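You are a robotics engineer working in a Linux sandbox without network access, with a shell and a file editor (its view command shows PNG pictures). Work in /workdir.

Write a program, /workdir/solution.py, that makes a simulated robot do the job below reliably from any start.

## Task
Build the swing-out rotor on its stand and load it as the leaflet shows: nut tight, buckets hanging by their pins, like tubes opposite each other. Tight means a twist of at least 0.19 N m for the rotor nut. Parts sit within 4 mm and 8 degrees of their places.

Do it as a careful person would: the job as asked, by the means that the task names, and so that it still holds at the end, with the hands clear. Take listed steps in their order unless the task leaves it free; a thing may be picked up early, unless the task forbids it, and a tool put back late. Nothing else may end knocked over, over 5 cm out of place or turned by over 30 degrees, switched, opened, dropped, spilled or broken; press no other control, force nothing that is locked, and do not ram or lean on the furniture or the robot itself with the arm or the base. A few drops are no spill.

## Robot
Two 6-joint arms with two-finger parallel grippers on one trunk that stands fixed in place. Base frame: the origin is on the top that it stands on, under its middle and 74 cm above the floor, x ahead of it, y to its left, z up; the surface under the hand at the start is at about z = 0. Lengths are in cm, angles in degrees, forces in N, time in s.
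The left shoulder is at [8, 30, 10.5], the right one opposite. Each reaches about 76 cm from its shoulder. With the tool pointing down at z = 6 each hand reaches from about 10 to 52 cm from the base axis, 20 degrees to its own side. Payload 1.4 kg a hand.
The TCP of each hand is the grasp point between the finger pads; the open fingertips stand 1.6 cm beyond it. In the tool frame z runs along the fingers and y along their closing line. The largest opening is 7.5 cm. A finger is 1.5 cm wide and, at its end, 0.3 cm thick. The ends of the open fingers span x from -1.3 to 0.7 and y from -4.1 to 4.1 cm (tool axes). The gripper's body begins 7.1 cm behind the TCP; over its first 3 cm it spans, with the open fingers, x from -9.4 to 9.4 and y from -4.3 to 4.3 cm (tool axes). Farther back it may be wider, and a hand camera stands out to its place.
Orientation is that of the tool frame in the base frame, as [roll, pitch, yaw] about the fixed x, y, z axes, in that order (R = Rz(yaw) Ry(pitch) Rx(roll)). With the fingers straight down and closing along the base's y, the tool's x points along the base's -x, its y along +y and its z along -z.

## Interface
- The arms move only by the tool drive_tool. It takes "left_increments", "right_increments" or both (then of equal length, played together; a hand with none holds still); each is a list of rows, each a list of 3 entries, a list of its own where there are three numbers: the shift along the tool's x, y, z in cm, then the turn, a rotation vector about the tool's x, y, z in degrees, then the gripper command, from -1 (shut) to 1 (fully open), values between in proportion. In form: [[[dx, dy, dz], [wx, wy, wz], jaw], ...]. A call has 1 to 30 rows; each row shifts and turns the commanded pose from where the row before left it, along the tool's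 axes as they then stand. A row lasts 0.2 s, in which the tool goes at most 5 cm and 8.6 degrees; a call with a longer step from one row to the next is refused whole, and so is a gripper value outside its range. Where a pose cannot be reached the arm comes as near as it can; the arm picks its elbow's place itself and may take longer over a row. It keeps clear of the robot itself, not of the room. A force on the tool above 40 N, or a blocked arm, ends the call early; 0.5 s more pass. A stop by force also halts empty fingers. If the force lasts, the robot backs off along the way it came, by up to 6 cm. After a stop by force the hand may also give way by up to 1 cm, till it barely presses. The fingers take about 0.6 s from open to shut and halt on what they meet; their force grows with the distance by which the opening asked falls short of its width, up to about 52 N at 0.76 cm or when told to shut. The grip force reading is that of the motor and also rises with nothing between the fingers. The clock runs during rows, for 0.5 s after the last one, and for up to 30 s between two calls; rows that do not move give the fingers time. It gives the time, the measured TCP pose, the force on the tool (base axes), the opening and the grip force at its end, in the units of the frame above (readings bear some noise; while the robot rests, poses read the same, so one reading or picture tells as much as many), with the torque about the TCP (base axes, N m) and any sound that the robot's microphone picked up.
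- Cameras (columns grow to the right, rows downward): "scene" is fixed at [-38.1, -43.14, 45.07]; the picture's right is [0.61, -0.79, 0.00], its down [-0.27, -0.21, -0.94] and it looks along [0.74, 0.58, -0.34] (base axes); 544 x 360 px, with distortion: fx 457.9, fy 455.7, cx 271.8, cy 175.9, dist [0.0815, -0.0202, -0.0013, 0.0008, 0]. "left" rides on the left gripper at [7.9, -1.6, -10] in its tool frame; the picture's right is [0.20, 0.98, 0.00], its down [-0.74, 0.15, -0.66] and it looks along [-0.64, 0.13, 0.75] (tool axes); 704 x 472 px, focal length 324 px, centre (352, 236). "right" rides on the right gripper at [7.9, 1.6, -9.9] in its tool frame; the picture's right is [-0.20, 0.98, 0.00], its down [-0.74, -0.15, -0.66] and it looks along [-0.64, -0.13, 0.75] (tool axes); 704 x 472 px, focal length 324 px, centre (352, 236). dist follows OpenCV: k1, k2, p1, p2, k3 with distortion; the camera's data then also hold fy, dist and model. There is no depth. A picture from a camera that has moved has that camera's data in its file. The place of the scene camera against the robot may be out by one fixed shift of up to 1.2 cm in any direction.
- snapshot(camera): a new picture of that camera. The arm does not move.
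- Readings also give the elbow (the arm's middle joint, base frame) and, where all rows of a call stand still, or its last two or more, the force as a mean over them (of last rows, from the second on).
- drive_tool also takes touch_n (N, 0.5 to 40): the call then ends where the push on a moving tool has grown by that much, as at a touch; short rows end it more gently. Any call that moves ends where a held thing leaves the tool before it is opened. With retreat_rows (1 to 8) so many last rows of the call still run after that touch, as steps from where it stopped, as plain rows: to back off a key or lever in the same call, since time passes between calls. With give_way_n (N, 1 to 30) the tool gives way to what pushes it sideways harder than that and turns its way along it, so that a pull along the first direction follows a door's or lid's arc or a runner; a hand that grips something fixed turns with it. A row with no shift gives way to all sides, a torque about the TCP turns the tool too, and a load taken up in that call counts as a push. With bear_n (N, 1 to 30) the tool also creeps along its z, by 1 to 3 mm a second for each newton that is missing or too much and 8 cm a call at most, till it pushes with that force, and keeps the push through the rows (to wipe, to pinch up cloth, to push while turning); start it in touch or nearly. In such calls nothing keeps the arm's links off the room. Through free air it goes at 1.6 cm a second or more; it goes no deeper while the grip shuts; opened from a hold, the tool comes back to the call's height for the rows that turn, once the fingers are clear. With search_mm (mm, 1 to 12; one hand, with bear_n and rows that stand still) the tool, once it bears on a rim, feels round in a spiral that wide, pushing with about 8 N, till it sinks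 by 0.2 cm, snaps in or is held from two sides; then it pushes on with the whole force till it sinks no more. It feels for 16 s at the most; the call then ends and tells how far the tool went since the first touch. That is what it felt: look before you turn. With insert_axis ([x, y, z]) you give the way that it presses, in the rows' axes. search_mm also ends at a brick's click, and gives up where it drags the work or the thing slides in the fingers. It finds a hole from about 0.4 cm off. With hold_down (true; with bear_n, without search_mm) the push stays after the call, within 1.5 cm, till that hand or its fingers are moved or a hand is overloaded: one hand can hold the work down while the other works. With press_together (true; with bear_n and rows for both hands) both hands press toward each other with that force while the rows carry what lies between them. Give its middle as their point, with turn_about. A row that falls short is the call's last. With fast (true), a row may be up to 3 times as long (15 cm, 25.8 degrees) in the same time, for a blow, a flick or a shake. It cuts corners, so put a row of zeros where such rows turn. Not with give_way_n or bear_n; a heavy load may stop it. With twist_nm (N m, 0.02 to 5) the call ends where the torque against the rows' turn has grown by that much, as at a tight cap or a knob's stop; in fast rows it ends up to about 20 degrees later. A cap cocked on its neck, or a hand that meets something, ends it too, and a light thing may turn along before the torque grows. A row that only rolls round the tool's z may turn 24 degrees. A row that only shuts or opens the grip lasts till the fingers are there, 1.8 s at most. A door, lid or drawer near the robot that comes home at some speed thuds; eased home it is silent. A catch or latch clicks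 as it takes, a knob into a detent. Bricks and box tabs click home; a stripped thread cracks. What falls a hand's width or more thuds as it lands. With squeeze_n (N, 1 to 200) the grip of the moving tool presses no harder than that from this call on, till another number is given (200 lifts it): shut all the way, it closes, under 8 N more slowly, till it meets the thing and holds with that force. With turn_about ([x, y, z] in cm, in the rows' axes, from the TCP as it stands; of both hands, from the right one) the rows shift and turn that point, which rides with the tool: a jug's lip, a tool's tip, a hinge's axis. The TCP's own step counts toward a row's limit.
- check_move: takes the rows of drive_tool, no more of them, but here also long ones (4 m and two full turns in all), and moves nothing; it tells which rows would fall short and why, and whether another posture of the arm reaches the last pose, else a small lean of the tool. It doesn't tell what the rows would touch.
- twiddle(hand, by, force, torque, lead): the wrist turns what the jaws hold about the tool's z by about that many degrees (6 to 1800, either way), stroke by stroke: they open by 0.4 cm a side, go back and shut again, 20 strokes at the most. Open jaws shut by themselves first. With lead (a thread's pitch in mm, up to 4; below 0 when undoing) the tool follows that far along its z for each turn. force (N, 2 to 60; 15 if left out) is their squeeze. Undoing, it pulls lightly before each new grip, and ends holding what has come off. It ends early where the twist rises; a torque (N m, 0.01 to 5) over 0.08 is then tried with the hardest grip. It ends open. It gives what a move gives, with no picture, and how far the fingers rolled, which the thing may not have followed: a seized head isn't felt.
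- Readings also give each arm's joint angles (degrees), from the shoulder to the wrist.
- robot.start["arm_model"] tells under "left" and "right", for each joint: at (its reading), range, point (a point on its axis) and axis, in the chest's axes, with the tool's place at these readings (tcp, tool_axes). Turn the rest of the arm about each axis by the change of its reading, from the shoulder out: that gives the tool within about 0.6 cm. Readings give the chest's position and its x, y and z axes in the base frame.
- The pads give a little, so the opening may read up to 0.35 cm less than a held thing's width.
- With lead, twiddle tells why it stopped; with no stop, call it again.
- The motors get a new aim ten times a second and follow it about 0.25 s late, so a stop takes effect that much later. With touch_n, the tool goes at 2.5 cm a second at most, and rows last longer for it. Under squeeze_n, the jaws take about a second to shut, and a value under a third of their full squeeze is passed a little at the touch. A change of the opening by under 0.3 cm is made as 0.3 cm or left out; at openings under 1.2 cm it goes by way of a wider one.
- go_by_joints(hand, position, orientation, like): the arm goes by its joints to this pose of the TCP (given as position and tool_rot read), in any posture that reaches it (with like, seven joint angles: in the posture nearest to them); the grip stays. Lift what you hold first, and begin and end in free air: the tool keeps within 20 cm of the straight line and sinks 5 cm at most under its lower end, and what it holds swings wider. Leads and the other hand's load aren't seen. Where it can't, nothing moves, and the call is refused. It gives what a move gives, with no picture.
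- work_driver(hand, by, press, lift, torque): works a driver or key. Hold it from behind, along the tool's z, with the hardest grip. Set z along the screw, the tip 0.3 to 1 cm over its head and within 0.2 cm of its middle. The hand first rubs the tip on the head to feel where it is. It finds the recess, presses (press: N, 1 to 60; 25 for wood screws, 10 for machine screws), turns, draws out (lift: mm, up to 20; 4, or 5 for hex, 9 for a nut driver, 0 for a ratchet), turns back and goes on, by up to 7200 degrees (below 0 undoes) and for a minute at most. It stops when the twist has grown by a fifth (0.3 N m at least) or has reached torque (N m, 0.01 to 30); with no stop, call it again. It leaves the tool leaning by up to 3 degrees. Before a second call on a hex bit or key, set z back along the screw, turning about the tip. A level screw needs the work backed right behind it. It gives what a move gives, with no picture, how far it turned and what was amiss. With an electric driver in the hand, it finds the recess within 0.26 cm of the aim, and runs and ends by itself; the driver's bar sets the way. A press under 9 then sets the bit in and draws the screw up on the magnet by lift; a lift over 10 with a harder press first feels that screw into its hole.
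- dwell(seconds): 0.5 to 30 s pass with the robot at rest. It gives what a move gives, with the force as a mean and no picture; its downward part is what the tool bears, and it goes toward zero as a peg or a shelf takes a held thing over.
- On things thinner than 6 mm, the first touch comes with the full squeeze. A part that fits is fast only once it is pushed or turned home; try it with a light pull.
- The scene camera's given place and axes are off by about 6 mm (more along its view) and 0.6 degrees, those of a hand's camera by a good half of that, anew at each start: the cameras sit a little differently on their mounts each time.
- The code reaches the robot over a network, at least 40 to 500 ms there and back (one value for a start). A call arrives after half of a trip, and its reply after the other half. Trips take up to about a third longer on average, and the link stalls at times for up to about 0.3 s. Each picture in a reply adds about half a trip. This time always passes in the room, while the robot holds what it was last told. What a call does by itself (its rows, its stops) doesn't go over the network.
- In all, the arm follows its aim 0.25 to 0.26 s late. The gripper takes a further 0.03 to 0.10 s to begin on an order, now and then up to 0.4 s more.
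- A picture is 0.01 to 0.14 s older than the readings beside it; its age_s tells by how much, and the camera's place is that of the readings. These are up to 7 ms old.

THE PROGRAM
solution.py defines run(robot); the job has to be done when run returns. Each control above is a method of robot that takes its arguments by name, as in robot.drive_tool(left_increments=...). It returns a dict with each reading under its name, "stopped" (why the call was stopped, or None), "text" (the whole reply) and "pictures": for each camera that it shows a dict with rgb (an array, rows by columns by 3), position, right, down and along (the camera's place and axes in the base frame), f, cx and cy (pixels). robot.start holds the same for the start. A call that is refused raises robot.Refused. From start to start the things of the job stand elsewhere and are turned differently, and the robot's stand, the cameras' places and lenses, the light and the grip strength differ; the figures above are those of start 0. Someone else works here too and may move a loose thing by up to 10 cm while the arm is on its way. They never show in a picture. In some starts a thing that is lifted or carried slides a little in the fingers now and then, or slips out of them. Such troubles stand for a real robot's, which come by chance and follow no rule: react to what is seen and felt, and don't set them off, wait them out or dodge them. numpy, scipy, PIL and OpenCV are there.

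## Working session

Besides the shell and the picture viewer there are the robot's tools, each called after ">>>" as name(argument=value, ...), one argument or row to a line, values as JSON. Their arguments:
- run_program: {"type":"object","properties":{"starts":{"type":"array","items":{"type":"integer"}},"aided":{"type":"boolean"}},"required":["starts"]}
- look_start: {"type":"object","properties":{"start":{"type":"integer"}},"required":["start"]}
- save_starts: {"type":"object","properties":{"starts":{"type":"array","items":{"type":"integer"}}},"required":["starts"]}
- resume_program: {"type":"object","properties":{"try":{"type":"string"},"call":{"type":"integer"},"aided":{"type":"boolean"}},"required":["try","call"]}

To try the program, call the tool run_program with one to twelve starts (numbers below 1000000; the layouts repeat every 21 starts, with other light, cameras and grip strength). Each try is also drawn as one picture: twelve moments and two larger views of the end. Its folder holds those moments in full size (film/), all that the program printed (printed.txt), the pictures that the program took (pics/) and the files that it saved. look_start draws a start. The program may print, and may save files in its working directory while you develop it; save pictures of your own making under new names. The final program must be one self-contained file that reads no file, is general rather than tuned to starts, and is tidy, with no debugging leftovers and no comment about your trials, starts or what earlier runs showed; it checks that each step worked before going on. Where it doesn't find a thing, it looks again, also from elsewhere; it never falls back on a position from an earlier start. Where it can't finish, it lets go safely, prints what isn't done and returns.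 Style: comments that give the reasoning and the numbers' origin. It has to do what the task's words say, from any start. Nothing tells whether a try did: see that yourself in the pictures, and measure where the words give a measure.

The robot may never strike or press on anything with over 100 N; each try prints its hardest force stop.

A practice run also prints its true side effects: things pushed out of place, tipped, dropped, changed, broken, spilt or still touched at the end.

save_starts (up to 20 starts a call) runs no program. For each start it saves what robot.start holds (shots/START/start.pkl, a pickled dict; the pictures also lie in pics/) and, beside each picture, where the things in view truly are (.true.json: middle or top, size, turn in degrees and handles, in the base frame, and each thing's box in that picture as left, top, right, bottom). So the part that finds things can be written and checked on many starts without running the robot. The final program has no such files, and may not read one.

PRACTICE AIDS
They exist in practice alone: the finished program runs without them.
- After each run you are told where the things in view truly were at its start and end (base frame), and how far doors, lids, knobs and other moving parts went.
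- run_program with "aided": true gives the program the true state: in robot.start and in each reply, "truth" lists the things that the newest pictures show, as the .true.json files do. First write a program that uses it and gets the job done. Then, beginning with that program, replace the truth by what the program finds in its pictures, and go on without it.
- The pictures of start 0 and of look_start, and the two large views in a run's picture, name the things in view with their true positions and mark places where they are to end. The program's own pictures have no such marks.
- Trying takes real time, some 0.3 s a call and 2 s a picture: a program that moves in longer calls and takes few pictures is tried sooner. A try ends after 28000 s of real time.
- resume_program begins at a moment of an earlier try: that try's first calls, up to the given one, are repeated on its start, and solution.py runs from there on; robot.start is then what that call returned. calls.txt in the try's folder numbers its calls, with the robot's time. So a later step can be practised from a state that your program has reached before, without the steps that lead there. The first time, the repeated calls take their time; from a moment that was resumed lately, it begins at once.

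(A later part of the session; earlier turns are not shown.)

```bash
cd /workdir && cat src/c_picture.py
```

```text
# ---------------------------------------------------------------------------- pictures

PIXEL_NOISE = 0.4  # of one edge sample; generous, as neighbours err alike
Fit = collections.namedtuple("Fit", "step info pull quality share count surprise merit")


def camera_pose(data):
    axes = np.array([data["right"], data["down"], data["along"]]).T
    return pose(data["position"], Rotation.from_matrix(axes).as_matrix())


def pick_pixels(image, pixels, interpolation=cv2.INTER_LINEAR, beyond=None):
    """The image's values at pixels of any array shape."""
    flat = np.clip(pixels, -9, 9000).astype(np.float32).reshape(-1, 2)
    grid = np.resize(flat, (len(flat) // 512 + 1, 512, 2))  # remap() takes no long rows
    border = cv2.BORDER_REPLICATE if beyond is None else cv2.BORDER_CONSTANT
    values = cv2.remap(image, grid, None, interpolation, None, border, beyond or 0)
    return values.reshape(-1, *image.shape[2:])[:len(flat)].reshape(pixels.shape[:-1]
                                                                    + image.shape[2:])


class Picture:
    """A hand camera's picture, with the means to measure parts in it."""

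    def __init__(self, data, hand):
        self.hand, self.eye, self.gap = hand, hand.eye, hand.gap
        self.focal, self.centre = data["f"], np.array([data["cx"], data["cy"]]) - 0.5
        self.read = camera_pose(data) @ inv(self.eye.given_mount)
        self.camera = None  # its true pose, as the map has it
        rgb = np.asarray(data["rgb"], np.float32)
        if np.any(data.get("dist", 0)):
            lens = np.array([[self.focal, 0, self.centre[0]], [0, self.focal, self.centre[1]], EZ])
            rgb = cv2.undistort(rgb, lens, np.array(data["dist"], float))
        self.size = np.array(rgb.shape[1::-1])
        # The root evens out the grain between dark and bright parts.
        self.image = cv2.GaussianBlur(np.sqrt(rgb * 255), (0, 0), 0.7)
        smooth = cv2.GaussianBlur(self.image, (0, 0), 1.0)
        slopes = np.stack([cv2.Sobel(smooth, -1, k, 1 - k, scale=1 / 8) for k in (1, 0)], -1)
        strongest = (slopes ** 2).sum(-1).argmax(-1)
        self.slope = np.take_along_axis(slopes, strongest[..., None, None], 2)[:, :, 0]
        self.grain = max(1.5, 4 * float(np.median(norm(self.slope[::4, ::4]))))
        light = np.log(cv2.GaussianBlur(rgb, (0, 0), 1.2) + 4)
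        self.tone = np.dstack([light[..., 0] - light[..., 1], light[..., 2] - light[..., 1],
                               light[..., 1]])
        self.table_tone = None
        self.colours = {}
        self.mask = np.zeros(self.size[::-1], np.uint8)

    def project(self, points, camera=None):
        camera = self.camera if camera is None else camera
        local = (points - camera[:3, 3]) @ camera[:3, :3]
        return local[..., :2] / np.maximum(local[..., 2:], 0.05) * self.focal + self.centre

    def mask_hand(self):
        """Marks the pixels that the hand itself covers."""
        mask = np.zeros(self.size[::-1], np.uint8)
        solids = [s for solid in FINGER_SOLIDS for s in on_fingers(solid, self.gap)]
        for solid in [*solids, list(itertools.product((-9, 0.3), (-4.4, 4.4), (-7.2, -10.5)))]:
            pixels = np.clip(self.project(np.array(solid), self.eye.mount), -4000, 4000)
            cv2.fillConvexPoly(mask, cv2.convexHull(pixels.round().astype(np.int32)), 1)
        self.mask = cv2.dilate(mask, np.ones((9, 9), np.uint8))
        self.mask[:3] = self.mask[-3:] = self.mask[:, :3] = self.mask[:, -3:] = 1

    def shows(self, pixels):
        return pick_pixels(self.mask, pixels, cv2.INTER_NEAREST, beyond=1) == 0

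    def greenest(self):
        """The tint of the greener of the bright pixels: the table's, if it is in view."""
        tones = self.tone[::6, ::6][self.mask[::6, ::6] == 0]
        tones = tones[tones[:, 2] > np.percentile(tones[:, 2], 90) - 0.45]
        green = tones[:, 0] + tones[:, 1]
        return np.median(tones[green <= np.percentile(green, 15) + 0.04, :2], 0)

    def expose(self):
        """A camera's colour cast stays, while its exposure changes from picture to picture."""
        tones = self.tone[::6, ::6][self.mask[::6, ::6] == 0]
        table = norm(tones[:, :2] - self.eye.table_tint) < 0.025
        light = np.median(tones[table, 2]) if table.mean() > 0.03 else np.percentile(tones[:, 2], 70)
        self.table_tone = np.r_[self.eye.table_tint, light]

    def colour(self, shape):
        """From 0 to 1, how much each pixel has the shape's colour; NaN where the hand is."""
        if shape not in self.colours:
            low, high = np.array(shape.colour, np.float32).T
            tone = self.tone - self.table_tone.astype(np.float32)
            within = np.minimum(tone - low, high - tone) / np.float32([0.02, 0.02, 0.1])
            within = np.minimum(np.minimum(within[..., 0], within[..., 1]), within[..., 2])
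            self.colours[shape] = np.where(self.mask, np.nan, np.clip(within + 0.5, 0, 1))
        return self.colours[shape]

    def share_of(self, shape, frames, probes):
        """For each pose: the share of these points that has the shape's colour, if half show."""
        values = pick_pixels(self.colour(shape), self.project(carry(frames, probes)),
                             cv2.INTER_NEAREST, beyond=math.nan)
        shown = np.isfinite(values).sum(-1)
        return np.where(shown > 0.45 * len(probes), np.nansum(values, -1) / (shown + 1e-9), np.nan)

    def colour_match(self, shape, frames):
        """For each pose: how much more of its colour is inside the outline than around it."""
        return self.share_of(shape, frames, shape.inside) - self.share_of(shape, frames, shape.outside)

    def outline(self, shape, frame, others=(), keyed=True):
        """The edge samples in view, some 3 pixels apart, and how many an unhidden part has."""
        eye = self.camera[:3, 3]
        own_eye = carry(inv(frame), eye)
        stride = 3 * norm(own_eye - shape.middle) / self.focal / shape.spacing
        edges = shape.edges(own_eye)
        edges = edges[np.unique(np.arange(0, len(edges), max(stride, 1)).astype(int))]
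        edges = edges[~shape.hides(edges[:, :3], own_eye, -0.025) & (edges[:, 6] <= keyed)]
        points = carry(frame, edges[:, :3])
        seen = self.shows(self.project(points))
        for other, other_frame in others:
            back = inv(other_frame)
            seen[seen] = ~other.hides(carry(back, points[seen]), carry(back, eye), 0.06)
        return edges[seen], len(edges)

    def outermost(self, shape, edges, frame):
        """Which edge samples have the background on one side."""
        eye = carry(inv(frame), self.camera[:3, 3])
        way = edges[:, :3] - eye
        aside = 1.5 * norm(way)[:, None] / self.focal * unit(np.cross(way, edges[:, 3:6]))
        return ~(shape.hides(eye + 3 * (way + aside), eye, 0)
                 & shape.hides(eye + 3 * (way - aside), eye, 0))

    def linearise(self, edges, frame, pivot):
        """Pixels and normals of edge samples, and how a step of the part moves them across."""
        points = carry(frame, edges[:, :3])
        pixels = self.project(points)
        along = unit(self.project(points + 0.01 * edges[:, 3:6] @ frame[:3, :3].T) - pixels)
        normals = along[:, ::-1] * (-1, 1)
        depth = np.maximum((points - self.camera[:3, 3]) @ self.camera[:3, 2], 1)
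        push = np.c_[self.focal * normals, -(normals * (pixels - self.centre)).sum(1)]
        push = push @ self.camera[:3, :3].T / depth[:, None]
        return pixels, normals, np.c_[push, np.radians(np.cross(points - pivot, push))]

    def find_edges(self, pixels, normals, reach):
        """Offset along the normal and strength of the edge that best matches each sample."""
        offsets = np.arange(-reach - 1, reach + 1.01, 0.5)
        line = pixels[:, None] + offsets[:, None] * normals[:, None]
        aside = 1.2 * normals[:, None, ::-1] * (-1, 1)
        profile = pick_pixels(self.image, np.array([line - aside, line, line + aside]),
                              cv2.INTER_CUBIC).mean(0)
        slope = np.sqrt(((profile[:, 2:] - profile[:, :-2]) ** 2).mean(2))
        before, here, after, offsets = slope[:, :-2], slope[:, 1:-1], slope[:, 2:], offsets[2:-2]
        here_is_peak = (here >= before) & (here > after) & (here > self.grain)
        merit = here_is_peak * np.sqrt(here) * np.exp(-0.5 * (offsets / (0.6 * reach)) ** 2)
        exact = offsets + 0.25 * (before - after) / np.minimum(before - 2 * here + after, -1e-6)
        best = np.arange(len(pixels)), merit.argmax(1)
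        return exact[best] * here_is_peak[best], here[best] * here_is_peak[best]

    def best_shift(self, pixels, normals, reach):
        """The shift in the picture that lays the samples on the most edges."""
        steps = np.arange(-reach, reach + 1, 2.0)
        shifts = np.stack(np.meshgrid(steps, steps), -1).reshape(-1, 2)
        few = slice(None, None, len(pixels) // 150 + 1)
        slopes = pick_pixels(self.slope, pixels[few] + shifts[:, None])
        across = abs((slopes * normals[few]).sum(-1))
        lengthwise = abs((slopes * normals[few, ::-1] * (-1, 1)).sum(-1))
        merit = np.clip(across - lengthwise, 0, 3 * self.grain).mean(1)
        return shifts[(merit * np.exp(-0.15 * (norm(shifts) / reach) ** 2)).argmax()]

    def outlines(self, parts, motion, rough):
        """The edge samples of several parts that are moved as one, where they are before it.

        Also tells which samples are outermost, and the share of all that is in view.
        """
        found, hidden = [], 0
        for shape, frame, others, keyed in parts:
            others = [(other, motion @ other_frame) for other, other_frame in others]
            edges, count = self.outline(shape, motion @ frame, others, keyed)
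            hidden += count - len(edges)
            outer = self.outermost(shape, edges, motion @ frame)
            edges = np.c_[carry(frame, edges[:, :3]), edges[:, 3:6] @ frame[:3, :3].T, outer]
            # Inner edges are faint and would catch on the outline while the pose is rough.
            few = rough and outer.sum() > len(outer) / 4 and shape not in (ROTOR, *TUBES)
            found.append(edges[outer] if few else edges)
        edges = np.vstack(found)
        return edges, edges[:, 6], len(edges) / max(len(edges) + hidden, 1)

    def fit(self, parts, pivot, spread, start=None):
        """Fits parts to the edges as one body, from a pose whose error has this covariance.

        Each part is given as shape, pose, what may hide it, and whether its turn is known. The
        result's step about the pivot leads to the fitted pose; info and pull are the normal
        equations of the picture alone. None means that too little is in view.
        """
        prior = inv(spread + 1e-6 * np.eye(6))
        step = np.zeros(6) if start is None else start
        for stage, reach in enumerate((0, 6, 4, 3, 2, 2)):
            motion = nudged(np.eye(4), step, pivot)
            if stage in (0, 1, 3):
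                edges, outer, share = self.outlines(parts, motion, stage < 3)
                if len(edges) < 16:
                    return None
            pixels, normals, moves = self.linearise(edges, motion, pivot + step[:3])
            if reach:
                offsets, strength = self.find_edges(pixels, normals, reach)
            else:
                doubt = math.sqrt(np.percentile(((moves @ spread) * moves).sum(1), 90))
                if doubt < 1.5:
                    continue
                far = min(3 * doubt // 2 * 2, 50 if start is None else 10)
                offsets = normals @ self.best_shift(pixels, normals, far)
                strength = np.full(len(edges), 0.3 * self.grain)
            offsets = offsets + moves @ step
            centre = start if start is not None and stage < 2 else np.zeros(6)
            for _ in range(4):  # reweighted least squares, so that stray edges lose their say
                miss = offsets - moves @ step
                weight = np.minimum(strength / (4 * self.grain), 1) / PIXEL_NOISE ** 2
                weight = weight / (1 + (miss / (0.25 * reach)) ** 2) if reach else weight
                info, pull = (moves.T * weight) @ moves, (moves.T * weight) @ offsets
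                step = np.linalg.solve(info + prior, pull + prior @ centre)
        matched = (strength > 0) & (abs(offsets - moves @ step) < 0.8)
        quality = np.average(matched, weights=1 + outer)
        return Fit(step, info, pull, quality, share, len(edges), step @ prior @ step, quality)

    def find_turn(self, shape, frame, others):
        """The turn at which the pins or the square shaft match; None where it is not clear."""
        turns = np.arange(0, shape.period, 2.5)
        merits = np.zeros(len(turns))
        for k, turn in enumerate(turns):
            turned = frame @ upright((0, 0, 0), turn)
            edges = self.outline(shape, turned, others)[0]
            edges = edges[edges[:, 6] > 0]
            if len(edges):
                offsets, strength = self.find_edges(*self.linearise(edges, turned, EZ)[:2], 2)
                merits[k] = np.sum(np.minimum(strength / (3 * self.grain), 1)
                                   * np.exp(-(offsets / 0.9) ** 2) - 0.25)
        best = merits.argmax()
        rival = merits[abs(wrap(turns - turns[best], shape.period)) > 14].max()
        return turns[best] if merits[best] > max(3, 1.4 * rival + 1) else None


class Eye:
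    """A hand camera's place on its gripper, which the open fingers' outline tells."""

    # The mounts are off by some 3 mm and 0.3 degrees.
    SPREAD = np.diag([0.35, 0.35, 0.35, 0.35, 0.35, 0.35]) ** 2

    def __init__(self, data, tool):
        self.given_mount = self.mount = inv(tool) @ camera_pose(data)
        self.info, self.pull = inv(self.SPREAD), np.zeros(6)
        self.table_tint = None

    def calibrate(self, picture):
        picture.camera = self.given_mount
        shift = lever(-self.given_mount[:3, 3])
        fit = picture.fit([(FINGERS, np.eye(4), (), True)], np.zeros(3), shift @ self.SPREAD @ shift.T)
        if fit and fit.quality > 0.5:
            self.info, self.pull = self.info + shift.T @ fit.info @ shift, self.pull + shift.T @ fit.pull
            step = shift @ np.linalg.solve(self.info, self.pull)
            self.mount = inv(nudged(np.eye(4), step, np.zeros(3))) @ self.given_mount


# The part of the table where the job's things may stand, in steps of 0.5 cm.
TABLE_X, TABLE_Y = np.arange(-12, 85, 0.5), np.arange(-58, 80, 0.5)
TABLE_GRID = np.stack(np.meshgrid(TABLE_X, TABLE_Y, [0.0], indexing="ij"), -1).reshape(-1, 3)
```

```bash
cd /workdir && cat src/e_kin.py src/f_map.py
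```

```text
class Linkage:
    """An arm's geometry, from the robot's own arm model."""

    def __init__(self, start, side):
        model = start["arm_model"][side]
        real = [0, 1, 3, 4, 5, 6]  # the third of the seven joints is a dummy
        point = np.array(model["point"])[real] + start["chest position"]
        axis = np.array(model["axis"])[real]
        reach = np.linalg.lstsq(np.c_[axis[4], -axis[5]], point[5] - point[4], rcond=None)[0][0]
        wrist = point[4] + reach * axis[4]  # where the last two axes meet
        tcp = np.array(model["tcp"]) + start["chest position"]
        tool_axes = np.array(model["tool_axes"])
        self.base = np.r_[point[0, :2], point[1, 2]]
        self.shoulder_out = norm(point[1] - self.base)
        self.upper, self.fore, self.neck = norm(np.diff([*point[1:4], wrist], axis=0))
        self.wrist_in_tool = tool_axes @ (wrist - tcp)
        self.zero, self.sign = np.zeros(6), np.ones(6)
        angles, _, axes = self.solve(pose(tcp, tool_axes.T)[None])
        self.sign = np.sign((axes[0] * axis).sum(1))
        self.zero = np.array(model["at"])[real] - self.sign * angles[0]
        self.range = np.array(model["range"])[real]

    def solve(self, tools):
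        """For each tool pose, elbow up: joint angles, a point on each joint's axis, the axes."""
        along = tools[:, :3, 2]
        wrist = carry(tools, [self.wrist_in_tool])[:, 0]
        swing = np.degrees(np.arctan2(*(wrist - self.base).T[1::-1]))
        out, side = heading(swing), heading(swing + 90)
        lean = (along * side).sum(1)
        neck = unit(along - lean[:, None] * side)
        shoulder, knuckle = self.base + self.shoulder_out * out, wrist - self.neck * neck
        span = norm(knuckle - shoulder)

        def from_vertical(v):
            return np.arctan2((v * out).sum(1), v[:, 2]) % (2 * math.pi)

        def corner(a, b, opposite):
            return np.arccos(np.clip((a * a + b * b - opposite * opposite) / (2 * a * b), -1, 1))

        lift = from_vertical(knuckle - shoulder) - corner(self.upper, span, self.fore)
        bend = math.pi - corner(self.upper, self.fore, span)
        elbow = shoulder + self.upper * (np.sin(lift)[:, None] * out + np.cos(lift)[:, None] * EZ)
        cross = np.cross(neck, side)
        roll = np.arctan2((np.cross(-cross, tools[:, :3, 0]) * along).sum(1),
                          -(cross * tools[:, :3, 0]).sum(1))
        angles = np.degrees([np.radians(swing), lift, bend, from_vertical(neck) - lift - bend,
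                             np.arcsin(np.clip(lean, -1, 1)), roll]).T
        points = np.stack([self.base + 0 * out, shoulder, elbow, knuckle, wrist, wrist], 1)
        axes = np.stack([EZ + 0 * out, side, side, side, cross, along], 1)
        return self.zero + self.sign * wrap(angles), points, axes

    def leeway(self, tools):
        """Degrees left to the nearest joint limit or to a straight elbow, and the joints' places."""
        angles, points, _ = self.solve(tools)
        left = np.minimum(angles - self.range[:, 0], self.range[:, 1] - angles).min(1)
        bend = self.sign[2] * (angles[:, 2] - self.zero[2])
        # Near a straight elbow 4 degrees of bend give as little room as 1 does elsewhere.
        return np.minimum(left, (bend - 12) / 4), points


# ---------------------------------------------------------------------------- the map

# A fit counts if half of its edges are found and its chi-square against the map is not too high.
LEAST_QUALITY, MOST_SURPRISE = 0.5, 22


def spread(shift, turn):
    """A covariance from standard deviations of the shift and the turn (each one or three)."""
    return np.diag(np.r_[np.broadcast_to(shift, 3), np.broadcast_to(turn, 3)] ** 2.0)


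class Hand:
    """Where a hand truly is, given what its motors read."""

    # Standard deviations of the errors: the six joints' zeros, the sag of three joints at 30 cm
    # of overhang, the arm's foot, the tool, and a rest that holds only near the last picture.
    ERRORS = np.r_[0.6, 0.6, 0.6, 2.4, 2.0, 2.4, [0.35] * 3, 2.0, 2.0, 1.0, 0.4, 0.9, 0.3,
                   [0.15] * 3, [0.5] * 3, [0.08] * 3, [0.2] * 3]

    def __init__(self, start, side):
        self.side, self.linkage = side, Linkage(start, side)
        self.read = self.anchor = self.home = self.pose_in(start)
        self.eye = Eye(start["pictures"][side], self.read)
        self.errors = np.zeros(len(self.ERRORS))
        self.slot = self.rest = None  # where its errors are in the map's filter

    def pose_in(self, reply):
        axes = Rotation.from_euler("xyz", reply[self.side + "_tool_rot"], degrees=True)
        return pose(reply[self.side + "_position"], axes.as_matrix())

    def nearness(self, reads):
        """From 1 at the posture of the last picture to 0 far from it."""
        apart = (norm(reads[..., :3, 3] - self.anchor[:3, 3])
                 + 0.3 * norm(rotvec(reads @ inv(self.anchor))))
        return np.exp(-apart / 25)

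    def effects(self, reads):
        """For each reading, the step about the TCP that each of the errors makes."""
        _, points, axes = self.linkage.solve(reads)
        tcp = reads[:, None, :3, 3]
        joints = np.concatenate([np.radians(np.cross(axes, tcp - points)), axes], 2)
        overhang = (np.cross(axes[:, 1:4], tcp - points[:, 1:4]) @ EZ)[..., None] / 30
        joints = np.concatenate([joints, joints[:, 1:4] * overhang], 1).transpose(0, 2, 1)
        return np.concatenate([joints, lever(tcp[:, 0] - self.linkage.base), in_axes(reads),
                               self.nearness(reads)[:, None, None] * np.eye(6)], 2)

    def true(self, read=None):
        read = self.read if read is None else read
        return nudged(read, self.effects(read[None])[0] @ self.errors, read[:3, 3])

    def to_read(self, tools, rounds=3):
        """What the motors will read when the tool truly has these poses."""
        reads = tools
        for _ in range(rounds):
            steps = self.effects(reads) @ self.errors
            reads = pose(tools[:, :3, 3] - steps[:, :3], rot(-steps[:, 3:]) @ tools[:, :3, :3])
        return reads


class Thing:
    """A part in the map. Its pose is given in its parent: a hand, another thing, or the room."""

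    def __init__(self, shape, local, slot):
        self.shape, self.local, self.slot, self.parent = shape, local, slot, None
        self.turn_known = shape.period == 0 or shape in (ROTOR, LEAFLET)
        self.merit = 0.0  # rises with each picture that shows it, falls with each that should
        self.origin = local  # where it stood before it was taken
        self.seat = None  # where it was put
        self.checked = False  # whether it was seen to sit there
        self.failed = []  # the hands and tool poses with which it gave trouble

    @property
    def frame(self):
        if self.parent is None:
            return self.local
        return (self.parent.true() if isinstance(self.parent, Hand) else self.parent.frame) @ self.local

    @property
    def place(self):
        return self.frame[:3, 3]

    @property
    def middle(self):
        return carry(self.frame, self.shape.middle)

    @property
    def bearers(self):
        """The things that it rests on, from the nearest down."""
        return [self.parent, *self.parent.bearers] if isinstance(self.parent, Thing) else []


def standing(shape, shift):
    """How well the pose of a part that stands free is known; tubes lean in their rack."""
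    lean = 1.5 if shape in TUBES else 0.1
    return spread((shift, shift, 0.08 if shape in TUBES else 0.02), (lean, lean, 4 * shift))


def play_of(shape):
    """How a part can shift and turn in its seat."""
    if shape is BUCKET:  # it swings about its pins, and slides a little along them
        return (lever(-PIN_HEIGHT * EZ) @ spread((0.04, 0.08, 0.03), (0.3, 2.0, 1.0))
                @ lever(-PIN_HEIGHT * EZ).T)
    return spread((0.06, 0.06, 0.03), {ROTOR: (0.15, 0.15, 2.0), NUT: 0.3}.get(shape, 0.8))


class Map:
    """One Kalman filter over the hands' errors and the things' poses (each in its own axes)."""

    def __init__(self, hands):
        self.hands, self.things = hands, []
        self.cover = np.zeros((0, 0))
        self.random = np.random.default_rng(0)
        for hand in hands:
            hand.slot, hand.errors = self.allot(np.diag(hand.ERRORS ** 2)), 0 * hand.ERRORS
            hand.rest = slice(hand.slot.stop - 6, hand.slot.stop)
        for hand in hands:  # at the start pose they turn the tool, but hardly shift the TCP
            rows = np.zeros((6, len(self.cover)))
            rows[:, hand.slot] = hand.effects(hand.home[None])[0]
            self.update(rows, np.diag([1, 1, 1, 0, 0, 0]) / 0.35 ** 2, np.zeros(6))

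    def allot(self, covariance):
        slot = slice(len(self.cover), len(self.cover) + len(covariance))
        self.cover = np.pad(self.cover, (0, len(covariance)))
        self.cover[slot, slot] = covariance
        return slot

    def add(self, shape, frame, covariance):
        self.things.append(Thing(shape, frame, self.allot(covariance)))
        return self.things[-1]

    def of(self, *shapes):
        return [thing for thing in self.things if thing.shape in shapes]

    def put(self, thing, parent, local, covariance):
        """Gives a thing a new pose, and forgets what was known of the old one."""
        thing.parent, thing.local = parent, local
        self.cover[thing.slot] = self.cover[:, thing.slot] = 0
        self.cover[thing.slot, thing.slot] = covariance

    def loosen(self, thing, covariance):
        self.cover[thing.slot, thing.slot] += covariance

    def rows(self, node, pivot):
        """The step about the pivot that each unknown makes a hand or a thing take."""
        rows = np.zeros((6, len(self.cover)))
        while isinstance(node, Thing):
            frame = node.frame
            rows[:, node.slot] = lever(pivot - frame[:3, 3]) @ in_axes(frame)
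            node = node.parent
        if node:
            rows[:, node.slot] = lever(pivot - node.true()[:3, 3]) @ node.effects(node.read[None])[0]
        return rows

    def update(self, rows, info, pull):
        gain = self.cover @ rows.T @ inv(np.eye(6) + info @ rows @ self.cover @ rows.T)
        change = gain @ pull
        self.cover -= gain @ info @ rows @ self.cover
        self.cover = (self.cover + self.cover.T) / 2
        for hand in self.hands:
            hand.errors = hand.errors + change[hand.slot]
        for thing in self.things:
            step = change[thing.slot]
            thing.local = thing.local @ pose(step[:3], rot(step[3:]))

    def begin(self, picture):
        """Takes the hand to a picture's posture, where its passing error is partly a new one."""
        hand = picture.hand
        hand.read = picture.read
        kept = min(hand.nearness(hand.read), 0.97)
        hand.errors[-6:] *= kept
        self.cover[hand.rest] *= kept
        self.cover[:, hand.rest] *= kept
        self.cover[hand.rest, hand.rest] += (1 - kept ** 2) * np.diag(hand.ERRORS[-6:] ** 2)
        hand.anchor = hand.read
        picture.camera = hand.true() @ hand.eye.mount
        picture.mask_hand()
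        picture.expose()

    def in_front(self, picture, thing):
        """The shapes and poses of the things that may hide part of this one."""
        def cone(shape, frame):
            way = carry(frame, shape.height / 2 * EZ) - picture.camera[:3, 3]
            size = math.hypot(shape.radius + 1, shape.height / 2)
            return unit(way), math.asin(min(size / norm(way), 1))

        way, width = cone(thing.shape, thing.frame)
        others = [(other.shape, other.frame) for other in self.things if other is not thing]
        return [other for other in others for other_way, other_width in [cone(*other)]
                if math.acos(np.clip(way @ other_way, -1, 1)) < width + other_width]

    def try_fit(self, picture, things, doubt, starts=(None,)):
        """The best fit of things as one body about the first one's middle, from these starts.

        It is softened by its systematic errors; for several things, by their play as well.
        """
        shape, frame, pivot = things[0].shape, things[0].frame, things[0].middle
        way = pivot - picture.camera[:3, 3]
        # Outlines look up to 0.15 pixels too wide or narrow, and sizes are known to 0.3 per cent.
        size = 1.3 if shape in TUBES else shape.radius + shape.height / 3
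        scale = 0.003 + 0.15 * norm(way) / picture.focal / size
        bias = spread(0.006 + 0.0005 * norm(way), 25 * scale) * (30 if shape is LEAFLET else 1)
        bias[:3, :3] += np.outer(way, way) * scale ** 2
        bias += spread(0.05, 0.25) * (len(things) > 1)
        parts = [(thing.shape, thing.frame, self.in_front(picture, thing), thing.turn_known)
                 for thing in things]
        fits = [picture.fit(parts, pivot, doubt + bias, start) for start in starts]
        fits = [fit for fit in fits if fit and (fit.share > 0.25 or fit.count > 50)]
        if not fits:
            return None
        # Like edges lie side by side on these parts, and the colour between them tells which.
        tints = [picture.share_of(shape, nudged(frame, fit.step, pivot), shape.inside)
                 if len(things) == 1 and shape in PARTS else 0 for fit in fits]
        merits = [fit.quality + 0.4 * np.nan_to_num(tint) for fit, tint in zip(fits, tints)]
        best = np.argmax([merit - fit.surprise / 200 for merit, fit in zip(merits, fits)])
        fit, soften = fits[best], inv(np.eye(6) + fits[best].info @ bias)
        return fit._replace(info=soften @ fit.info, pull=soften @ fit.pull, merit=merits[best])

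    def measure(self, picture, things, slot=None, slack=None, thorough=False):
        """Looks for things where the map has them: True, False, or None if they are out of view.

        With slack, the unknowns of the slot may have jumped by that much since the last picture.
        That is believed where it explains the picture clearly better.
        """
        def good(fit):
            return fit and fit.quality > LEAST_QUALITY and fit.surprise < MOST_SURPRISE

        hand, pivot = picture.hand, things[0].middle
        rows = self.rows(things[0], pivot) - self.rows(hand, pivot)
        doubt = rows @ self.cover @ rows.T
        fit = tight = self.try_fit(picture, things, doubt)
        self.note(picture, things, fit, False)
        if slack is not None and (thorough or (fit and not (good(fit) and fit.quality > 0.72))):
            doubt = doubt + rows[:, slot] @ slack @ rows[:, slot].T
            starts = self.random.multivariate_normal(np.zeros(6), doubt, 14 * thorough)
            loose = self.try_fit(picture, things, doubt, [None, *starts])
            if good(loose) and not (good(fit) and loose.merit < fit.merit + 0.07):
                self.cover[slot, slot] += slack
                fit = loose
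                self.note(picture, things, fit, True)
        if len(things) > 1 and fit is tight and good(fit):
            return True  # no jump; the things are then measured one by one
        if not good(fit):
            return False if fit and fit.share > 0.5 else None
        self.update(rows, fit.info, fit.pull)
        picture.camera = hand.true() @ hand.eye.mount
        return True

    def note(self, *args):
        pass

    def turn(self, picture, thing):
        """Finds the turn of the stand's shaft or of a bucket's pins afresh, from near by."""
        near = norm(thing.place - picture.camera[:3, 3]) < (24 if thing.turn_known else 33)
        covered = thing.seat or any(rotor.parent is thing for rotor in self.of(ROTOR))
        if thing.shape not in (STAND, BUCKET) or covered or not near:
            return
        turn = picture.find_turn(thing.shape, thing.frame, self.in_front(picture, thing))
        if turn is None or (thing.turn_known and abs(wrap(turn, thing.shape.period)) < 4):
            return
        twist = upright((0, 0, 0), wrap(turn, thing.shape.period))
        change = np.eye(len(self.cover))
        change[thing.slot, thing.slot] = in_axes(twist).T
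        self.cover = change @ self.cover @ change.T
        self.loosen(thing, spread(0, (0, 0, 3)))
        thing.local, thing.turn_known = thing.local @ twist, True
        for child in self.things:
            if child.parent is thing:
                child.local = inv(twist) @ child.local
        self.measure(picture, [thing])

    def in_view(self, picture, farthest):
        """The things ahead of the camera, those that look largest first."""
        found = []
        for thing in self.things:
            distance = norm(thing.middle - picture.camera[:3, 3])
            rim = picture.focal * thing.shape.radius / distance
            off_centre = abs(picture.project(thing.middle) - picture.centre)
            if thing.shape.colour and distance < farthest and all(off_centre < picture.size / 2 + rim):
                found.append((-rim * (thing.shape is not LEAFLET), len(found), thing))
        return [thing for *_, thing in sorted(found)]

    def discover(self, picture, shape):
        """Adds the parts of one kind that stand in view and are not in the map yet."""
        eye = picture.camera[:3, 3]
        spots = TABLE_GRID + TUBE_FOOT * (shape in TUBES) * EZ
        spots = spots[norm(spots - eye) < 30 + 9 * shape.radius + 3 * shape.height]
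        spots = spots[(abs(picture.project(spots + shape.middle) - picture.centre)
                       < picture.size / 2).all(1)]
        core = ring(2.9, 1.2, 6) if shape is ROTOR else shape.inside[::len(shape.inside) // 5]
        tint = pick_pixels(picture.colour(shape), picture.project(spots[:, None] + core), beyond=0)
        spots = spots[(tint > 0.5).mean(1) > (0.8 if shape is ROTOR else 0.4)]
        if shape is ROTOR:  # it is costly to try in all turns, so leave out wide pale areas
            around = picture.project(spots[:, None] + ring(9.2, 0, 12))
            spots = spots[(pick_pixels(picture.colour(shape), around) > 0.5).mean(1) < 0.4]
        if not len(spots):
            return []
        away = np.degrees(np.arctan2(*(spots - eye).T[1::-1]))
        yaws = np.arange(0, 90, 6.0)[:, None] + 0 * away if shape is ROTOR else away[None]
        frames = pose(spots, rot(yaws.reshape(-1, 1) * EZ).reshape(*yaws.shape, 3, 3))
        frames = frames.reshape(-1, 4, 4)
        matches = np.nan_to_num(picture.colour_match(shape, frames))
        rows = self.rows(picture.hand, eye)
        camera_doubt = rows @ self.cover @ rows.T
        matches[self.taken(shape, frames[:, :3, 3])] = 0
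        found = []
        for _ in range(shape.count + 5):
            if matches.max() < 0.4:
                break
            frame = frames[matches.argmax()].copy()
            close = norm(frames[:, :3, 3] - frame[:3, 3]) < max(2, shape.radius)
            frame[:3, 3] = frames[close & (matches > matches.max() - 0.04), :3, 3].mean(0)
            matches[close] = 0
            pivot = carry(frame, shape.middle)
            doubt = (lever(shape.middle) @ standing(shape, 0.6) @ lever(shape.middle).T
                     + lever(pivot - eye) @ camera_doubt @ lever(pivot - eye).T)
            fit = self.try_fit(picture, [Thing(shape, frame, None)], doubt)
            if fit is None:
                continue
            fitted = nudged(frame, fit.step, pivot)
            match = picture.colour_match(shape, fitted[None])[0]
            if (fit.share > 0.5 and fit.quality > LEAST_QUALITY and fit.quality + match > 1.25
                    and fit.surprise < MOST_SURPRISE and not self.taken(shape, fitted[:3, 3])):
                thing = self.add(shape, frame, standing(shape, 5))
                rows = self.rows(thing, pivot) - self.rows(picture.hand, pivot)
                self.update(rows, fit.info, fit.pull)
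                picture.camera = picture.hand.true() @ picture.hand.eye.mount
                thing.merit = fit.quality * match
                found.append(thing)
        return found

    def taken(self, shape, places):
        """Whether a part at these places would stand where the map has another."""
        taken = np.zeros(places.shape[:-1], bool)
        for thing in self.things:
            if thing.shape is LEAFLET:
                taken |= (abs(carry(inv(thing.frame), places)[..., :2]) < (21, 9.6)).all(-1)
            elif thing.shape is not RACK and thing.parent is None:
                room = 0.75 * (min(thing.shape.radius, 6) + min(shape.radius, 6))
                taken |= norm(places[..., :2] - thing.place[:2]) < room
        return taken

    @staticmethod
    def from_above(pictures, shape):
        """For each spot of the table, from -1 to 1, how often it has the shape's colour."""
        votes, voters = np.zeros((2, len(TABLE_GRID)))
        for picture in pictures:
            tint = pick_pixels(picture.colour(shape), picture.project(TABLE_GRID),
                               cv2.INTER_NEAREST, beyond=math.nan)
            votes += np.nan_to_num(2 * tint - 1)
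            voters += np.isfinite(tint)
        return np.float32(votes / (voters + 0.2)).reshape(len(TABLE_X), -1)

    def find_leaflet(self, pictures):
        """Finds the leaflet's lower edge, where paper meets table in the view from above."""
        paper = self.from_above(pictures, LEAFLET)
        around = np.moveaxis(np.mgrid[-27:27.1:0.5, -27:27.1:0.5], 0, -1)
        best = 0.0, None
        for yaw in np.arange(-180, 0, 2.0):  # it faces the robot's side of the table
            x, y = np.moveaxis(around @ rot(yaw * EZ)[:2, :2], -1, 0)
            on = (abs(x) < 21) & (y > -9.65) & (y < -7)
            off = (abs(x) < 24) & (y > -12) & (y < -7) & ~on
            on, off = (cv2.filter2D(paper, -1, np.float32(strip / strip.sum()),
                                    borderType=cv2.BORDER_CONSTANT) for strip in (on, off))
            merit = np.maximum(on, 0) * np.maximum(-off, 0)
            if merit.max() > best[0]:
                best = merit.max(), upright(TABLE_GRID[merit.argmax()], yaw)
        if best[0] > 0.15:
            self.add(LEAFLET, best[1], spread((1.5, 0.7, 0.02), (0.5, 0.1, 2)))
```

```bash
cd /workdir && cat src/g_arm.py src/h_plan.py
```

```text
# ---------------------------------------------------------------------------- moving an arm

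class Arm(Hand):
    """Drives one arm through true poses."""

    # A swing that dies away leaves each joint in the middle of its band of friction.
    SHAKE = np.repeat((2.0, -1.5, 1.1, -0.8, 0.5, -0.25, 0.0), 2)
    SHAKE_AXES = unit(np.array(list(itertools.product((1, 2, 3), range(-3, 4), range(-3, 4))), float))
    DROP = 1.2  # the last stretch of every approach leads down, so that friction acts alike

    def __init__(self, robot, side):
        super().__init__(robot.start, side)
        self.robot = robot
        self.aim = self.read  # the commanded pose, which the rows' increments add to
        self.lag = np.zeros(6)  # by how much the aim must lead, coming down; in outward_axes()
        self.opening, self.squeeze = OPEN, 200
        self.gap = robot.start[side + "_finger_gap"]
        self.load = None
        self.parked = False

    def take_in(self, reply):
        self.reply = reply
        self.read, self.gap = self.pose_in(reply), reply[self.side + "_finger_gap"]
        self.twist = reply[self.side + "_ft_torque"][2]  # about the vertical

    def begin(self):
        """The commanded pose is not told, so this sets it: a little over the present one."""
        start, aim = self.robot.start, raised(self.read, 2.0)
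        try:
            self.take_in(self.robot.go_by_joints(hand=self.side, position=aim[:3, 3].tolist(),
                                                 orientation=start[self.side + "_tool_rot"],
                                                 like=start[self.side + "_joint angles"]))
            self.aim = self.read if self.reply["stopped"] else aim
        except self.robot.Refused:
            pass  # then it is within a centimetre of the reading, which arrive() makes up for

    def rows(self, aims):
        steps = inv(np.array([self.aim, *aims[:-1]])) @ np.array(aims)
        jaw = float(2 * self.opening / OPEN - 1)
        return {self.side + "_increments": [[step[:3, 3].tolist(), rotvec(step).tolist(), jaw]
                                            for step in steps]}

    def reaches(self, tool):
        """Asks the robot, which keeps a margin of its own from its body."""
        return "fall short" not in self.robot.check_move(**self.rows(self.aims_for([tool])))["text"]

    def play(self, aims):
        """Commands one pose a row. Returns why the robot stopped early, if it did."""
        self.parked = False
        for first in range(0, len(aims), 30):
            part = aims[first:first + 30]
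            try:
                self.take_in(self.robot.drive_tool(**self.rows(part), squeeze_n=self.squeeze))
            except self.robot.Refused as refusal:
                return str(refusal)
            self.aim = part[-1]
            if self.reply["stopped"]:
                self.aim = self.read
                return self.reply["stopped"]
        return None

    def outward_axes(self, tools):
        """Turns a step in axes that swing with the arm (x outward, z up) into the base's axes."""
        x, y, _ = (tools[..., :3, 3] - self.linkage.base).T
        return in_axes(rot(np.multiply.outer(np.degrees(np.arctan2(y, x)), EZ)))

    def aims_for(self, tools):
        reads = self.to_read(np.array(tools))
        steps = self.outward_axes(reads) @ self.lag
        return pose(reads[:, :3, 3] + steps[:, :3], rot(steps[:, 3:]) @ reads[:, :3, :3])

    def run(self, aims):
        """Plays aims, with further rows between those too far apart, and comes to rest."""
        aims = [self.aim, *aims]
        stopped = self.play([*(aim for pair in zip(aims, aims[1:]) for aim in between(*pair, 4, 8)),
                             aims[-1]])
        if stopped:
            raise Trouble(f"the {self.side} arm was stopped: {stopped}")

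    def follow(self, tools, opening=None):
        self.opening = self.opening if opening is None else opening
        self.run(self.aims_for(tools))
        if norm(self.true()[:3, 3] - tools[-1][:3, 3]) > 2.5:
            self.aim = self.read
            raise Trouble(f"the {self.side} arm fell short")
        # Over hundreds of calls the sum of the increments drifts from the robot's own by some
        # millimetres. In free air the reading is unbiased, so the sum is drawn toward it.
        tcp = self.aim[:3, 3]
        self.aim = nudged(self.aim, 0.2 * step_between(self.aim, self.read, tcp), tcp)

    def rise(self, height):
        """Moves straight up, or down; slowly at first, while a part may still be in its hole."""
        self.run([raised(self.aim, math.copysign(z, height))
                  for z in [*np.arange(0.3, abs(height), 0.9), abs(height)]])

    def set_opening(self, opening):
        self.opening = min(opening, OPEN)
        self.run([self.aim])

    def shut(self, squeeze):
        self.squeeze, self.opening = squeeze, 0.0
        self.run([self.aim] * 2)

    def shake(self, aim, pivot, amounts):
        """Aims that swing about the pivot, round the axis that stirs all joints best."""
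        joints = lever(pivot - aim[:3, 3]) @ self.effects(aim[None])[0, :, :6]
        swing = self.linkage.solve(aim[None])[2][0, 1]  # the shoulder's axis
        axes = self.SHAKE_AXES @ np.array([swing, np.cross(swing, EZ), EZ])
        stir = abs(np.linalg.pinv(joints, 1e-3)[:, 3:] @ axes.T).min(0)
        axis = axes[stir.argmax()] * min(0.8 / stir.max(), 1.8)
        return [about(pivot, amount * axis) @ aim for amount in amounts]

    def arrive(self, goal, pivot, within, tries=4):
        """Comes down to a pose until the pivot, which rides with the tool, is that near its place."""
        miss = step_between(self.true(), goal, pivot)
        for attempt in range(tries):
            aim = self.aims_for([goal])[0]
            top = raised(aim, self.DROP)
            above = raised(self.aim, max(top[2, 3] - self.aim[2, 3], 0))
            # A small miss is mended without the swing, which scatters by half a millimetre itself.
            rough = norm(miss[:2]) > 0.22 or norm(miss[3:]) > 1.3
            swing = self.shake(top, pivot + self.DROP * EZ, self.SHAKE) if rough else []
            self.run([above, top, *swing, *raised(aim, self.DROP * np.array([0.7, 0.4, 0.2, 0.07, 0]))])
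            miss = step_between(self.true(), goal, pivot)
            self.lag += self.outward_axes(goal).T @ lever(goal[:3, 3] - pivot) @ miss
            if norm(self.lag[:3]) > 2.0 or norm(self.lag[3:]) > 5:  # more than friction does
                self.lag = np.zeros(6)
                raise Trouble(f"the {self.side} hand is held back")
            if norm(miss[:3] * (1, 1, 0.4)) < within and norm(miss[3:]) < 0.6 + 6 * within:
                return
# ---------------------------------------------------------------------------- planning

# Balls that fill a finger, as (x, distance outward from the pad, z, radius), and the hand behind.
FINGER_BALLS = np.array([(x, out, z, radius) for xs, out, z, radius in (
    ((-0.5, 0.35), 0.1, 1.2, 0.3), ((-1.2, -0.4, 0.35), 0.15, 0.3, 0.42),
    ((-2.0, -0.9, 0.2), 0.25, -1.0, 0.6), ((-3.1, -1.6, 0.0), 0.5, -2.5, 0.85),
    ((-5.2, -2.8, -0.3), 0.85, -4.2, 1.2), ((-7.5, -4.2, -0.7), 1.3, -6.1, 1.55)) for x in xs])
BODY_BALLS = np.array([(x, y, -9.0, 2.4) for x in (-7.2, -4.4, -1.6) for y in (-2.4, 2.4)]
                      + [(-4.4, 0, -13, 3.5), (-4.4, 0, -17, 3.8), (-8, 0, -17, 3.5), (3, 0, -12, 2)])
PAD = np.array([-0.1, 0, 0.9])  # the point of the pads that is set on a part's axis
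ARM_FOOT = Shape("foot", 2, 5.6, 14.5).drum(5.6, 0, 14.5)
MAST = Shape("mast", 1, 10.0, 70.0).drum(5.2, 0, 10).box((-10, -3, 0), (1.5, 3, 70))
MAST_PLACE = (-2, 0, 0)  # the robot's camera mast, between the arms
YAWS, PITCHES = np.arange(0, 360, 10.0), np.arange(-12, 73, 6.0)
PARKED = (55, 21, 22, 0, 18)
SLACK = 1.5  # by this much the fingers open wider than a part


def mirrored(arm, posture):
    """A posture of the left arm, as Planner.posture() gives it, for either arm."""
    return np.array(posture, float) * (1 if arm.side == "left" else (-1, 1, 1, -1, 1))


def grips_on(shape, frame):
    """Tool poses that hold an upright part, for each of YAWS (from its own) and PITCHES."""
    axes = hand_axes(yaw_of(frame) + YAWS[:, None], PITCHES)
    dip = (-(FINGER_OUTLINE[1:4] - PAD) @ axes[..., 2, :, None])[..., 0].max(-1)
    pad = frame[:3, 3] + np.multiply.outer(GRIPS[shape].floor + dip, frame[:3, 2])
    return pose(pad - axes @ PAD, axes)


def over_turns(merits, period):
    """For each of YAWS, the best merit among the turns that leave a part looking the same."""
    return np.max([np.roll(merits, k, 0) for k in range(0, len(YAWS), int(period // 10) or 1)], 0)


def load_balls(thing):
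    """Balls that fill a held part, in the tool frame."""
    shape = thing.shape
    if shape is ROTOR:
        middles, radius = np.r_[ring(7, 0.6, 8), ring(4.2, 0.6, 8), ring(1.5, 0.6, 4)], 1.2
    else:
        radius = shape.radius + 0.5 * (shape is BUCKET)
        lowest = min(0.8 * radius, shape.height / 2)
        middles = np.outer(np.arange(lowest, shape.height, radius), EZ)
    return np.c_[carry(thing.local, middles), np.full(len(middles), radius)]


class Planner:
    """Judges poses by reach and by room, and finds ways between them."""

    def __init__(self):
        self.world = None
        self.random = np.random.default_rng(0)

    def balls(self, arm, tools, gap, load=None):
        """Middles and radii of the balls that fill the arm: hand and load first, then links."""
        fingers = [(FINGER_BALLS + (0, gap / 2, 0, 0)) * (1, side, 1, 1) for side in (1, -1)]
        camera = [*arm.eye.mount[:3, 3] - 0.5 * arm.eye.mount[:3, 2], 2.3]
        own = np.vstack([*fingers, BODY_BALLS, camera, *([load_balls(load)] if load else [])])
        joints = arm.linkage.solve(tools)[1]
        links = [joints[:, k] + share * (joints[:, k + 1] - joints[:, k])
                 for k in (1, 2) for share in (0.4, 0.6, 0.8, 1.0)]
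        return (np.concatenate([carry(tools, own[:, :3]), np.stack(links, 1)], 1),
                np.r_[own[:, 3], [4.2] * len(links)])

    def room(self, arm, tools, gap, load=None, skip=()):
        """For each tool pose, the least distance of arm and load from everything else."""
        middles, radii = self.balls(arm, tools, gap, load)
        hand = np.arange(len(radii)) < len(radii) - 8
        apart = np.minimum(middles[..., 2] - radii, 4.0)
        apart[:, :2 * len(FINGER_BALLS)] += 1.0  # the fingers are meant to come near the table
        other = next(each for each in self.world.hands if each is not arm)
        solids = [(thing.shape, thing.frame, True) for thing in self.world.things
                  if thing not in skip and thing is not arm.load]
        solids += [(MAST, pose(MAST_PLACE), True),
                   (ARM_FOOT, pose(other.linkage.base * (1, 1, 0)), True),
                   (ARM_FOOT, pose(arm.linkage.base * (1, 1, 0)), hand)]
        for shape, frame, which in solids:
            reach = math.hypot(shape.radius, shape.height / 2) + radii + 2
            near = which & (norm(middles - carry(frame, shape.height / 2 * EZ)) < reach)
            if near.any():
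                distance = shape.distance(carry(inv(frame), middles[near]))
                distance -= np.broadcast_to(radii, near.shape)[near] + 0.6 * (shape is LEAFLET)
                apart[near] = np.minimum(apart[near], distance)
        # One arm moves at a time, while the other is parked.
        other_middles, other_radii = self.balls(other, self.parking(other)[None], 0.0)
        big = other_radii > 1.1
        for middle, radius in zip(other_middles[0, big], other_radii[big]):
            if norm(tools[:, :3, 3] - middle).min() < 35:
                apart = np.minimum(apart, norm(middles - middle) - radii - radius - 2)
        # The hand's camera stands out toward the arm's own links.
        camera = 2 * len(FINGER_BALLS) + len(BODY_BALLS)
        own = norm(middles[:, ~hand] - middles[:, camera, None]).min(1) - 6.0
        own = np.minimum(own, ARM_FOOT.distance(middles[:, camera] - arm.linkage.base * (1, 1, 0)) - 3.3)
        return np.minimum(apart.min(1), own)

    def leeway(self, arm, tools):
        return arm.linkage.leeway(arm.to_read(tools, 1))[0]

    def merit(self, arm, tools, lift, gap, skip):
        """How good each pose is to work at and to leave upward; -inf where it will not do."""
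        shape, tools = tools.shape[:-2], tools.reshape(-1, 4, 4)
        leeway = np.minimum(self.leeway(arm, tools), self.leeway(arm, raised(tools, lift)))
        room = np.where(leeway > 1.5, 4.0, -1.0)
        for height in (0, 1.2, *np.arange(3, lift, 2.5), lift):
            fit = room > 0.3
            if fit.any():
                room[fit] = np.minimum(room[fit], self.room(arm, raised(tools[fit], height), gap,
                                                            skip=skip))
        outward = unit((tools[:, :3, 3] - arm.linkage.base) * (1, 1, 0))
        askew = np.degrees(np.arccos(np.clip((np.cross(tools[:, :3, 1], EZ) * outward).sum(1), -1, 1)))
        pitch = np.degrees(np.arccos(np.clip(-tools[:, 2, 2], -1, 1)))
        # A steep hand sees a seat best, and one in line with its arm moves most truly.
        merit = (2 * np.minimum(room, 1.6) + 0.3 * np.minimum(leeway, 6) - (askew / 70) ** 2
                 - (pitch / 28) ** 2)
        return np.where(room > 0.3, merit, -np.inf).reshape(shape)

    @staticmethod
    def posture(arm, tool):
        """Bearing, distance, height, yaw from the bearing and pitch: the terms of a way."""
        x, y, _ = tool[:3, 3] - arm.linkage.base
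        bearing, (yaw, pitch) = math.degrees(math.atan2(y, x)), hand_angles(tool)
        return np.array([bearing, math.hypot(x, y), tool[2, 3], wrap(yaw - bearing), pitch])

    @staticmethod
    def tools_at(arm, postures):
        bearing, out, height, yaw, pitch = np.array(postures, float).T
        places = arm.linkage.base * (1, 1, 0) + out[:, None] * heading(bearing)
        return pose(places + np.outer(height, EZ), hand_axes(bearing + yaw, pitch))

    def parking(self, arm):
        return self.tools_at(arm, [mirrored(arm, PARKED)])[0]

    @staticmethod
    def leg(start, end):
        """Postures from one to another, a row of at most 2.5 cm and 6 degrees apart."""
        change = end - start
        length = norm(change[:3] * (math.radians(max(start[1], end[1])), 1, 1))
        turn = math.hypot(max(abs(change[0] + change[3]), abs(change[3])), change[4])
        count = int(max(length / 2.5, turn / 6)) + 1
        return start + np.outer(np.arange(1, count + 1) / count, change)

    def route(self, arm, goal, gap):
        """Tool poses that lead to the goal: straight if possible, else higher and farther in."""
        ends = np.array([arm.true(), goal])
        start, end = (self.posture(arm, tool) for tool in ends)
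        end_room = self.room(arm, ends, gap, arm.load) - 0.15
        least_leeway = min(1.5, self.leeway(arm, ends).min() - 0.5)

        def free(legs):
            tools = self.tools_at(arm, np.vstack(legs))
            away = norm(tools[:, None, :3, 3] - ends[:, :3, 3])
            needed = np.minimum((end_room + 0.25 * away).min(1), 1.4)
            good = self.leeway(arm, tools) > least_leeway
            if good.any():
                good[good] = self.room(arm, tools[good], gap, arm.load) > needed[good]
            return [part.all() for part in np.split(good, np.cumsum([len(leg) for leg in legs])[:-1])]

        def grown(paths, count):
            """These paths, and more that go on to a further stop in free air, mostly up and in."""
            stems = [paths[k] for k in self.random.integers(len(paths), size=count)]
            last = np.array([stem[-1] for stem in stems])
            rise, back, unwind, tip = self.random.random((4, count)) ** np.c_[[0.8, 2.5, 2, 2]]
            _, out, height, yaw, pitch = last.T
            tried = last + np.c_[0 * out, back * (20 - out), rise * np.maximum(4, 30 - height),
                                 -unwind * yaw, tip * (38 - pitch)]
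            if len(paths) > 1 or count > 12:  # the easy ways have failed, so feel round nearer by
                tried += (last - tried) * self.random.random((count, 1)) ** 2
                tried += self.random.normal(0, (5, 3, 0.5, 5, 5), (count, 5))
            fine = free([self.leg(*pair) for pair in zip(last, tried)])
            return paths + [[*stem, stop] for stem, stop, good in zip(stems, tried, fine) if good]

        def along(path):
            return np.vstack([self.leg(*pair) for pair in zip(path, path[1:])])

        outs, backs = [[start]], [[end]]
        for count in (12, 40, 80, 160, 160, None):
            pairs = list(itertools.product(outs, backs))
            pairs = [pairs[k] for k in self.random.permutation(len(pairs))[:170]]
            fine = free([self.leg(out[-1], back[-1]) for out, back in pairs])
            ways = [along(out + back[::-1]) for out, back in itertools.compress(pairs, fine)]
            if ways:
                return [*self.tools_at(arm, min(ways, key=len))[:-1], goal]
            if count:
                outs, backs = grown(outs, count), grown(backs, count)
        raise NoWay(f"no free way for the {arm.side} arm")
```

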